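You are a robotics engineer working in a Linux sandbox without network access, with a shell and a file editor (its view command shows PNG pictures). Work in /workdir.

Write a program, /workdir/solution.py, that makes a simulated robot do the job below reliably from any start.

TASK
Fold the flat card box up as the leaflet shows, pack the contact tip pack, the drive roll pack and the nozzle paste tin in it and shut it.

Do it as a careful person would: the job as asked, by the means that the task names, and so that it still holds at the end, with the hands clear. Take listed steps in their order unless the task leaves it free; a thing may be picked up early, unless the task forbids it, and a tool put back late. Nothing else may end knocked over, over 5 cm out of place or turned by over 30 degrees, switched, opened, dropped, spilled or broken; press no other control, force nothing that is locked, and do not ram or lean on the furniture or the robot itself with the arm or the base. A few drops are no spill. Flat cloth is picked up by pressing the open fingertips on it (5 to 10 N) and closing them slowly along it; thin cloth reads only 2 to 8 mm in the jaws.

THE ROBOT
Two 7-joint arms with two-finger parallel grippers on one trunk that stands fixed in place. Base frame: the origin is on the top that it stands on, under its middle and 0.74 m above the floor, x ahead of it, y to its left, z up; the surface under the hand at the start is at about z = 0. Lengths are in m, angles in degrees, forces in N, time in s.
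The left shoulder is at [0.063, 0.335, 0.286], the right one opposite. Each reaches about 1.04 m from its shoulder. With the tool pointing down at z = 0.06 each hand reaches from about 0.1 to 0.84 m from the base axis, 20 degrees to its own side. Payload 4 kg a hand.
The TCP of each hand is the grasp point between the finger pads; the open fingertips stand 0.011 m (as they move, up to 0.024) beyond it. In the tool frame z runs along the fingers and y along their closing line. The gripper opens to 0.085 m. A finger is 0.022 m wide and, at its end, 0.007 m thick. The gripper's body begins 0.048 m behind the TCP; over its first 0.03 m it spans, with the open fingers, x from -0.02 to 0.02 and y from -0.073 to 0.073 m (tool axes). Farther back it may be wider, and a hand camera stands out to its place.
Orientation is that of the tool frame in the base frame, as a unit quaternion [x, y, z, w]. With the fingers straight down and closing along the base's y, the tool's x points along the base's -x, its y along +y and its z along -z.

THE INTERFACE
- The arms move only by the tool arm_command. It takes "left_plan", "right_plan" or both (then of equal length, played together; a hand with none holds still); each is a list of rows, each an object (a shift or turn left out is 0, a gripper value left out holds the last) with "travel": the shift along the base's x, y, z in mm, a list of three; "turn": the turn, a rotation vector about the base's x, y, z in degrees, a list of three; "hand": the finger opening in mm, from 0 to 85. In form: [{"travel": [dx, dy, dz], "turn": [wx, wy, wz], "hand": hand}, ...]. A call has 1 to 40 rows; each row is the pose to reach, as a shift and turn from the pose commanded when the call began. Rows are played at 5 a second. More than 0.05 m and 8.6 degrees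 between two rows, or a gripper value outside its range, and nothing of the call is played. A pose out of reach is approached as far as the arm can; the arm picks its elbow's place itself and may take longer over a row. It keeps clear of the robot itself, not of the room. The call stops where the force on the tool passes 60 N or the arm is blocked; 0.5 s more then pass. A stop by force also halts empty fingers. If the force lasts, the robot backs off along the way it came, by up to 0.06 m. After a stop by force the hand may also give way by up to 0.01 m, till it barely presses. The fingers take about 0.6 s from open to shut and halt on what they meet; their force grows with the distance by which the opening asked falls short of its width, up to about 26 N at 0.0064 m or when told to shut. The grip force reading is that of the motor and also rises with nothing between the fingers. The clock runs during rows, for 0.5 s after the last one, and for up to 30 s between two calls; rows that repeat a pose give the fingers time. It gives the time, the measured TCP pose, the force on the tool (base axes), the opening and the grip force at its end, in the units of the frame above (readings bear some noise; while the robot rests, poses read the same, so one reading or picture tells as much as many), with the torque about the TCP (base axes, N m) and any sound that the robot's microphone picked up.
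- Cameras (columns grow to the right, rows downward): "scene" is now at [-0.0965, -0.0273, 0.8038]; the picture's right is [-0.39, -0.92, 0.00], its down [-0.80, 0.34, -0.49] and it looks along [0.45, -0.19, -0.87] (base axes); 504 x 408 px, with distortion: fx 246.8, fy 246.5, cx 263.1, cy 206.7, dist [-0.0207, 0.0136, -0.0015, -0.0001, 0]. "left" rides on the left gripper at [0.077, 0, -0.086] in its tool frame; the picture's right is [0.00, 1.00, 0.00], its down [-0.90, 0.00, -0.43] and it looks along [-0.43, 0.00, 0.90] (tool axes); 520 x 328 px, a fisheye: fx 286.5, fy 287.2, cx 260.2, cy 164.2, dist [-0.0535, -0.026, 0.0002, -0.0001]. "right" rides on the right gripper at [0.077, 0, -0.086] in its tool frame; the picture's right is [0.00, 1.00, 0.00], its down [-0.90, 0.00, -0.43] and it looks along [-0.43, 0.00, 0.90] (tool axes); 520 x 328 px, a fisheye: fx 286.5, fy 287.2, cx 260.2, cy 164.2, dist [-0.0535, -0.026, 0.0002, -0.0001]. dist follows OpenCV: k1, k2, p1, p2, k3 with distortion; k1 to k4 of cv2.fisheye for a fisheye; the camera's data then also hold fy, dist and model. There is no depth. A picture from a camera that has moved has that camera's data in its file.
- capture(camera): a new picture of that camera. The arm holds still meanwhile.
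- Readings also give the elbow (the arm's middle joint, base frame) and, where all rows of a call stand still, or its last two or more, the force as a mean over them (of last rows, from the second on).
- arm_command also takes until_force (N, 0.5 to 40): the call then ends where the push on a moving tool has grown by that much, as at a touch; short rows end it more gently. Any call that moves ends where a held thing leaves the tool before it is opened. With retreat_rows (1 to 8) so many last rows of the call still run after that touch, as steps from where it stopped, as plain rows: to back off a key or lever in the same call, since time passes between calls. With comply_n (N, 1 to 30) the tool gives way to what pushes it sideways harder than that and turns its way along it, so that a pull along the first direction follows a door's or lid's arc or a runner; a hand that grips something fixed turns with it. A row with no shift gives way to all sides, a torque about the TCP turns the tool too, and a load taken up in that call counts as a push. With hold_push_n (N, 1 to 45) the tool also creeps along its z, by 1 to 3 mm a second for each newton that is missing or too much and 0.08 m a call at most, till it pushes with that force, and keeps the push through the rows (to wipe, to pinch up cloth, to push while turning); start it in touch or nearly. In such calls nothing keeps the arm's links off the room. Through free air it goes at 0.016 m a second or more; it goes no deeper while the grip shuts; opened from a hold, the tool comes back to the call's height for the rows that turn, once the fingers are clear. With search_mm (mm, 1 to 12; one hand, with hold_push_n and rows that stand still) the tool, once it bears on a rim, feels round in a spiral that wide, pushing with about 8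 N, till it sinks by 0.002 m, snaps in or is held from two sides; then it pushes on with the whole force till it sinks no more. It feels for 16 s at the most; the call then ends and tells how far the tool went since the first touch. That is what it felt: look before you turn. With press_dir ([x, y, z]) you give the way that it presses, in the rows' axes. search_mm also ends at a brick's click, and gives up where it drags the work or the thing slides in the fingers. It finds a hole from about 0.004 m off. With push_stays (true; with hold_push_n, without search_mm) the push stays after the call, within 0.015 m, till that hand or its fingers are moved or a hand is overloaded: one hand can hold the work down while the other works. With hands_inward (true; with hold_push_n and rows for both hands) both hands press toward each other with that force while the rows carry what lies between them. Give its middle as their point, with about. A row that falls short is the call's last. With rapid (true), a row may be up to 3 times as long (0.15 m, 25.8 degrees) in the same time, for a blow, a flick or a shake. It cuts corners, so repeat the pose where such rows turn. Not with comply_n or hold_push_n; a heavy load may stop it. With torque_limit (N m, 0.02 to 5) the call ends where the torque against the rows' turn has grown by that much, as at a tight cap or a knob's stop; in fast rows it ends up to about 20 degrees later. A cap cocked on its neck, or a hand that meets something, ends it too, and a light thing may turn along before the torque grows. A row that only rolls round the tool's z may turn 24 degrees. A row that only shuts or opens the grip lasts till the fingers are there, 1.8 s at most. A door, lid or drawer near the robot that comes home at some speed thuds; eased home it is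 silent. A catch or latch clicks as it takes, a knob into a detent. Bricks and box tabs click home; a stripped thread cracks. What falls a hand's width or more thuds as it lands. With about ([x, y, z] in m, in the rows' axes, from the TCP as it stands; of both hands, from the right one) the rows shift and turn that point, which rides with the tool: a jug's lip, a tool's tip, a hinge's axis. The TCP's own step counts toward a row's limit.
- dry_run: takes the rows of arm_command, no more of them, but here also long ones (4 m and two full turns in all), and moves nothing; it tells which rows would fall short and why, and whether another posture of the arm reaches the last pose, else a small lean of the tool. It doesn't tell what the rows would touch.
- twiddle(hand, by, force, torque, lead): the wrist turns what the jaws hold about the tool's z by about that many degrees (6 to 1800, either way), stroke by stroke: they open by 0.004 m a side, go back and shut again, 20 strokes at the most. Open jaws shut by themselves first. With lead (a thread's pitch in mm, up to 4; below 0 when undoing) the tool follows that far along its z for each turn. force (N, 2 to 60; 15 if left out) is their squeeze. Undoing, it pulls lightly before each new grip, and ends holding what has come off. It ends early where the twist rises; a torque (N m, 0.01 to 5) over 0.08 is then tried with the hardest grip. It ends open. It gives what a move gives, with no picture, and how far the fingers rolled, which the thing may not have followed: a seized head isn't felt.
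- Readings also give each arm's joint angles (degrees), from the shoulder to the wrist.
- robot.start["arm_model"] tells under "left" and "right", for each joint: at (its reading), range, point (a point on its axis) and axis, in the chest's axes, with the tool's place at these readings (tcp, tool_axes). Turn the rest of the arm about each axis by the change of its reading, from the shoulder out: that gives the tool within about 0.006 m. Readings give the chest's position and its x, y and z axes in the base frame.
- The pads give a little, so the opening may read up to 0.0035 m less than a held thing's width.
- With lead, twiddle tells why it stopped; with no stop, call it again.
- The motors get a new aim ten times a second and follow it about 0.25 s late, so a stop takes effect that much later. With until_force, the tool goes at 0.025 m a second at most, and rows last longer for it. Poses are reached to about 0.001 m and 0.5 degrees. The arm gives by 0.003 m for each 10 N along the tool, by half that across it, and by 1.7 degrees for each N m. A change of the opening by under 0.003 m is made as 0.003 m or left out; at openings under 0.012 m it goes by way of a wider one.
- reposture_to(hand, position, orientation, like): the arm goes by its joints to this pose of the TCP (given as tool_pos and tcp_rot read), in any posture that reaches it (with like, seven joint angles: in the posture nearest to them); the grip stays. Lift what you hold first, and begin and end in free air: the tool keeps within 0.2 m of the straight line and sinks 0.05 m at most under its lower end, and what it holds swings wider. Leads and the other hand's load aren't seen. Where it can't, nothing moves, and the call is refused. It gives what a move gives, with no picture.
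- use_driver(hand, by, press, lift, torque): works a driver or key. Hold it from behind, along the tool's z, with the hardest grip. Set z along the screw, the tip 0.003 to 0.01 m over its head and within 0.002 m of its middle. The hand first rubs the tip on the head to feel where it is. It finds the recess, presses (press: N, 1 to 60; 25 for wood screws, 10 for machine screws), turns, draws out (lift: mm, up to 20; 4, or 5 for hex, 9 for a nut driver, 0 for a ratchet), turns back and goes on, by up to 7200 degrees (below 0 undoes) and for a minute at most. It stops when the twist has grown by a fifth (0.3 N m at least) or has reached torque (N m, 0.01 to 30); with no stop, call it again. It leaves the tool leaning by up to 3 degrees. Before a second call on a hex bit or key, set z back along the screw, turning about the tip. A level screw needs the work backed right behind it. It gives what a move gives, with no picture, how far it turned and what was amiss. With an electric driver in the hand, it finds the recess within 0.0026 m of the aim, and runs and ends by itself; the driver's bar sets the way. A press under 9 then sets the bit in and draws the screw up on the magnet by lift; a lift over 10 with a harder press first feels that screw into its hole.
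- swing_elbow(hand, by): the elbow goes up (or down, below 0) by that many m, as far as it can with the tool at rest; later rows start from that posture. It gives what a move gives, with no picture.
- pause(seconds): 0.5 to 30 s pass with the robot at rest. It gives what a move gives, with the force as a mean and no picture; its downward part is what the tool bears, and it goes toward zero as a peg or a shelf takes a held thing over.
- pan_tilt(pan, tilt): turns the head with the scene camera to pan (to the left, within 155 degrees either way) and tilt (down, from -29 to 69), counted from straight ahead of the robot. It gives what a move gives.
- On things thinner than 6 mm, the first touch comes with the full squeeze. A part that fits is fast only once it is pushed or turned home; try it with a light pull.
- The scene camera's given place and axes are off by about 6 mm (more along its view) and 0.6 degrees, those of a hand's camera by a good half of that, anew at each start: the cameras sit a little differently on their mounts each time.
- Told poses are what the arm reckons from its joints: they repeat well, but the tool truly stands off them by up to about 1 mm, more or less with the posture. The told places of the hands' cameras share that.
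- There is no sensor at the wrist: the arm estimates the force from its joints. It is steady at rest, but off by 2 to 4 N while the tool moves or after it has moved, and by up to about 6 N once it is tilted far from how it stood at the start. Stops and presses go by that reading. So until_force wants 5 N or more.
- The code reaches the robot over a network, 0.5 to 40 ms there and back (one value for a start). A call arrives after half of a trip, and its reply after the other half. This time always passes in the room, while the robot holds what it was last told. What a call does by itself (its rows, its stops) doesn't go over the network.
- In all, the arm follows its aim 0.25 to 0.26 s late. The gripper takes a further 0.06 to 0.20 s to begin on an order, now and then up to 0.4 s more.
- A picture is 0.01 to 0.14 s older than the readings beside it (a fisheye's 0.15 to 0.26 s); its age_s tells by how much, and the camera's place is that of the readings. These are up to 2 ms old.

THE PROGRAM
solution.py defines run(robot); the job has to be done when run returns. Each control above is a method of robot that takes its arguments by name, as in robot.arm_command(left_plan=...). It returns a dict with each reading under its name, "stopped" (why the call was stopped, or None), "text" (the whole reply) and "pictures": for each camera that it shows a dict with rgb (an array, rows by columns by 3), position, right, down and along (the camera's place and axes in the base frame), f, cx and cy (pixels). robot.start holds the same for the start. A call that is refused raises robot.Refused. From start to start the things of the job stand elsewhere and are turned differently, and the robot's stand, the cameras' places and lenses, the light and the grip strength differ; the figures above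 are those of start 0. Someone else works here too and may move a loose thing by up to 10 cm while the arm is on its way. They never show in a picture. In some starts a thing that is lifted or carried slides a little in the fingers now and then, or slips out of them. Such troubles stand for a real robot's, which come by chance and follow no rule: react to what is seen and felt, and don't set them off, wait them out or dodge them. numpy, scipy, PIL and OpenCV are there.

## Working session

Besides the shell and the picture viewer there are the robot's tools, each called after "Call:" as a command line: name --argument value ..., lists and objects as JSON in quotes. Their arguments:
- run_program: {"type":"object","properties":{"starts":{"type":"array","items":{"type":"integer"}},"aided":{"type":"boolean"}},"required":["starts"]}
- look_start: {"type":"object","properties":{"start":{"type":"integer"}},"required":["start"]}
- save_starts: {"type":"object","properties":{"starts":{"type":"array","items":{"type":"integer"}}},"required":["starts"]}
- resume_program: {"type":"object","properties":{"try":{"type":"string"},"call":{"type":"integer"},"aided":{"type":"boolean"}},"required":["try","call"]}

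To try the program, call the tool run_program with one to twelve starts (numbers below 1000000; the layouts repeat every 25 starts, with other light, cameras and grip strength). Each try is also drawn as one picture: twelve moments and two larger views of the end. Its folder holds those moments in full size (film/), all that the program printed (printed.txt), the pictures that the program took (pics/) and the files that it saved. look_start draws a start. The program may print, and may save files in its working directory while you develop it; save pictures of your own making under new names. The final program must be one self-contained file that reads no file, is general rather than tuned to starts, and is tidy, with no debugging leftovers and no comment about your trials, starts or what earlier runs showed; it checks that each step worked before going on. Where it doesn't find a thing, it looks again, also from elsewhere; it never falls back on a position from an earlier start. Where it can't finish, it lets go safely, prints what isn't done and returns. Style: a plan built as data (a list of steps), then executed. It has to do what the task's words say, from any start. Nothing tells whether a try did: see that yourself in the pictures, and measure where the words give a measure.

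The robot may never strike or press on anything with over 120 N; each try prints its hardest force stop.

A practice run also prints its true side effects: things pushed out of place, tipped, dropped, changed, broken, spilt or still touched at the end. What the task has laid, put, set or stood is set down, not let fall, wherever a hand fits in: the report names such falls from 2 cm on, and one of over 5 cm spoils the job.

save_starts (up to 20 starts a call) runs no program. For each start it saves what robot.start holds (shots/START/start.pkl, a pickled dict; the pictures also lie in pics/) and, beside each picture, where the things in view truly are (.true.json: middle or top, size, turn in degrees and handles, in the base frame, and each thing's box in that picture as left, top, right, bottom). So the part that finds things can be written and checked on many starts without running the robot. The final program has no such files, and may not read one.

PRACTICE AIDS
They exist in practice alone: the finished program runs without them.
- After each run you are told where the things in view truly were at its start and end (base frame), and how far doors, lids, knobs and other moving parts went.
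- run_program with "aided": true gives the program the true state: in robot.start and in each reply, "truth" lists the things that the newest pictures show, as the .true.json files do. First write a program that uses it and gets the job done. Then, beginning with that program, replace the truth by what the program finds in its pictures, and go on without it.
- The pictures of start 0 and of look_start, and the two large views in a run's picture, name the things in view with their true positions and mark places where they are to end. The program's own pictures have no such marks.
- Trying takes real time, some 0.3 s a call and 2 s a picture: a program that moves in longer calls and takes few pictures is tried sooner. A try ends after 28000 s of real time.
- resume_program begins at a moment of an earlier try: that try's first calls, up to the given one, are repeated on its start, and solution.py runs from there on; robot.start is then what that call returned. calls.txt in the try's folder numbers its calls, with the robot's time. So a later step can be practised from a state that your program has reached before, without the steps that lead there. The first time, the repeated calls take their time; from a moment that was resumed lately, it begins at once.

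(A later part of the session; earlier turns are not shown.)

```bash
cd /workdir && for d in runs/108_*; do echo "== $d"; ls $d | tr '\n' ' '; echo; cat $d/printed.txt | cut -c1-220 | head -30; done
```

```text
== runs/108_start135140
calls.txt film film.png pics printed.txt solution.py 
Done: raise the right side
Done: raise the left side
Done: fold the right back ear in
Done: fold the left front ear in
Done: fold the right front ear in
Done: fold the left back ear in
Done: roll the front wall over the ears and lock it
Done: bend the lid's flap up as a handle
Done: fold the back wall up and lay the lid back
Done: fold the lid's left wing
Done: fold the lid's flap
Done: fold the lid's right wing
Done: pack the contact tip pack
Done: pack the drive roll pack
Done: pack the nozzle paste tin
Done: shut the lid and tuck it in
== runs/108_start176608
calls.txt film film.png pics printed.txt solution.py 
Done: raise the right side
Done: raise the left side
Done: fold the right back ear in
Done: fold the left front ear in
Done: fold the left back ear in
Done: fold the right front ear in
Done: roll the front wall over the ears and lock it
Done: bend the lid's flap up as a handle
Done: fold the back wall up and lay the lid back
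Done: fold the lid's flap
Done: fold the lid's left wing
Done: fold the lid's right wing
Done: pack the contact tip pack
Done: pack the drive roll pack
Done: pack the nozzle paste tin
Done: shut the lid and tuck it in
== runs/108_start179050
calls.txt film film.png pics printed.txt solution.py 
Done: raise the right side
Setback: the fingers did not close on the contact tip pack
Setback: the drive roll pack is not where it was
Done: set the nozzle paste tin aside
Once more: set the contact tip pack aside
Done: set the contact tip pack aside
Once more: set the drive roll pack aside
Done: set the drive roll pack aside
Done: raise the left side
Done: fold the left back ear in
Done: fold the right back ear in
Done: fold the right front ear in
Done: fold the left front ear in
Done: roll the front wall over the ears and lock it
Done: bend the lid's flap up as a handle
Done: fold the back wall up and lay the lid back
Done: fold the lid's flap
Done: fold the lid's left wing
Done: fold the lid's right wing
Done: pack the contact tip pack
Done: pack the drive roll pack
Done: pack the nozzle paste tin
Done: shut the lid and tuck it in
== runs/108_start264596
calls.txt film film.png pics printed.txt solution.py 
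Done: raise the right side
Done: raise the left side
Done: fold the right back ear in
Done: fold the left back ear in
Done: fold the right front ear in
Done: fold the left front ear in
Done: roll the front wall over the ears and lock it
Done: bend the lid's flap up as a handle
Done: fold the back wall up and lay the lid back
Done: fold the lid's left wing
Done: fold the lid's flap
Done: fold the lid's right wing
Done: pack the contact tip pack
Done: pack the drive roll pack
Setback: the fingers did not close on the nozzle paste tin
Once more: pack the nozzle paste tin
Done: pack the nozzle paste tin
Done: shut the lid and tuck it in
== runs/108_start298720
calls.txt film film.png pics printed.txt solution.py 
Done: raise the right side
Done: raise the left side
Done: fold the right front ear in
Done: fold the left front ear in
Done: fold the right back ear in
Done: fold the left back ear in
Done: roll the front wall over the ears and lock it
Done: bend the lid's flap up as a handle
Done: fold the back wall up and lay the lid back
Done: fold the lid's flap
Done: fold the lid's left wing
Done: fold the lid's right wing
Done: pack the contact tip pack
Setback: the drive roll pack is not where it was
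Once more: pack the drive roll pack
Done: pack the drive roll pack
Done: pack the nozzle paste tin
Done: shut the lid and tuck it in
== runs/108_start433488
calls.txt film film.png pics printed.txt solution.py 
Done: raise the left side
Done: raise the right side
Done: fold the left back ear in
Done: fold the left front ear in
Done: fold the right front ear in
Done: fold the right back ear in
Done: roll the front wall over the ears and lock it
Done: bend the lid's flap up as a handle
Done: fold the back wall up and lay the lid back
Done: fold the lid's flap
Done: fold the lid's left wing
Done: fold the lid's right wing
Done: pack the contact tip pack
Done: pack the drive roll pack
Setback: the arm stopped (right hand): the held thing left the tool; the commanded pose is now the measured one
Once more: pack the nozzle paste tin
Done: pack the nozzle paste tin
Done: shut the lid and tuck it in
== runs/108_start446673
calls.txt film film.png pics printed.txt solution.py 
Done: raise the left side
Done: raise the right side
Done: fold the right back ear in
Done: fold the left front ear in
Done: fold the left back ear in
Done: fold the right front ear in
Done: roll the front wall over the ears and lock it
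Done: bend the lid's flap up as a handle
Done: set the contact tip pack aside
Done: set the drive roll pack aside
Done: fold the back wall up and lay the lid back
Done: fold the lid's right wing
Done: fold the lid's flap
Done: fold the lid's left wing
Done: pack the contact tip pack
Done: pack the drive roll pack
Done: pack the nozzle paste tin
Done: shut the lid and tuck it in
== runs/108_start507582
calls.txt film film.png pics printed.txt solution.py 
Done: raise the right side
Done: raise the left side
Done: fold the right front ear in
Done: fold the left front ear in
Done: fold the left back ear in
Done: fold the right back ear in
Done: roll the front wall over the ears and lock it
Done: bend the lid's flap up as a handle
Done: fold the back wall up and lay the lid back
Done: fold the lid's flap
Done: fold the lid's right wing
Done: fold the lid's left wing
Done: pack the contact tip pack
Done: pack the drive roll pack
Done: pack the nozzle paste tin
Done: shut the lid and tuck it in
== runs/108_start621456
calls.txt film film.png pics printed.txt solution.py 
Done: raise the right side
Done: raise the left side
Done: fold the left back ear in
Done: fold the right back ear in
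Done: fold the right front ear in
Done: fold the left front ear in
Done: roll the front wall over the ears and lock it
Done: bend the lid's flap up as a handle
Done: fold the back wall up and lay the lid back
Done: fold the lid's left wing
Done: fold the lid's flap
Done: fold the lid's right wing
Setback: the contact tip pack is not where it was
Once more: pack the contact tip pack
Done: pack the contact tip pack
Done: pack the drive roll pack
Done: pack the nozzle paste tin
Done: shut the lid and tuck it in
== runs/108_start722542
calls.txt film film.png pics printed.txt solution.py 
Done: raise the right side
Done: raise the left side
Done: fold the left back ear in
Done: fold the right front ear in
Done: fold the left front ear in
Done: fold the right back ear in
Done: roll the front wall over the ears and lock it
Done: bend the lid's flap up as a handle
Done: fold the back wall up and lay the lid back
Done: fold the lid's flap
Setback: the box is not where it was
Once more: fold the lid's right wing
Done: fold the lid's right wing
Done: fold the lid's left wing
Done: pack the contact tip pack
Done: pack the drive roll pack
Done: pack the nozzle paste tin
Done: shut the lid and tuck it in
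== runs/108_start810854
calls.txt film film.png pics printed.txt solution.py 
Done: raise the right side
Done: raise the left side
Done: fold the right back ear in
Done: fold the left front ear in
Done: fold the right front ear in
Done: fold the left back ear in
Done: roll the front wall over the ears and lock it
Done: bend the lid's flap up as a handle
Done: fold the back wall up and lay the lid back
Done: fold the lid's left wing
Done: fold the lid's flap
Done: fold the lid's right wing
Done: pack the contact tip pack
Setback: the fingers did not close on the drive roll pack
Once more: pack the drive roll pack
Done: pack the drive roll pack
Done: pack the nozzle paste tin
Done: shut the lid and tuck it in
== runs/108_start855476
calls.txt film film.png pics printed.txt solution.py 
Setback: the box is not where it was
Setback: the box is not where it was
Done: raise the right side
Done: raise the left side
Done: fold the left front ear in
Done: fold the left back ear in
Done: fold the right front ear in
Done: fold the right back ear in
Done: roll the front wall over the ears and lock it
Done: bend the lid's flap up as a handle
Done: fold the back wall up and lay the lid back
Done: fold the lid's right wing
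Done: fold the lid's flap
Done: fold the lid's left wing
Done: pack the contact tip pack
Done: pack the drive roll pack
Done: pack the nozzle paste tin
Done: shut the lid and tuck it in
```

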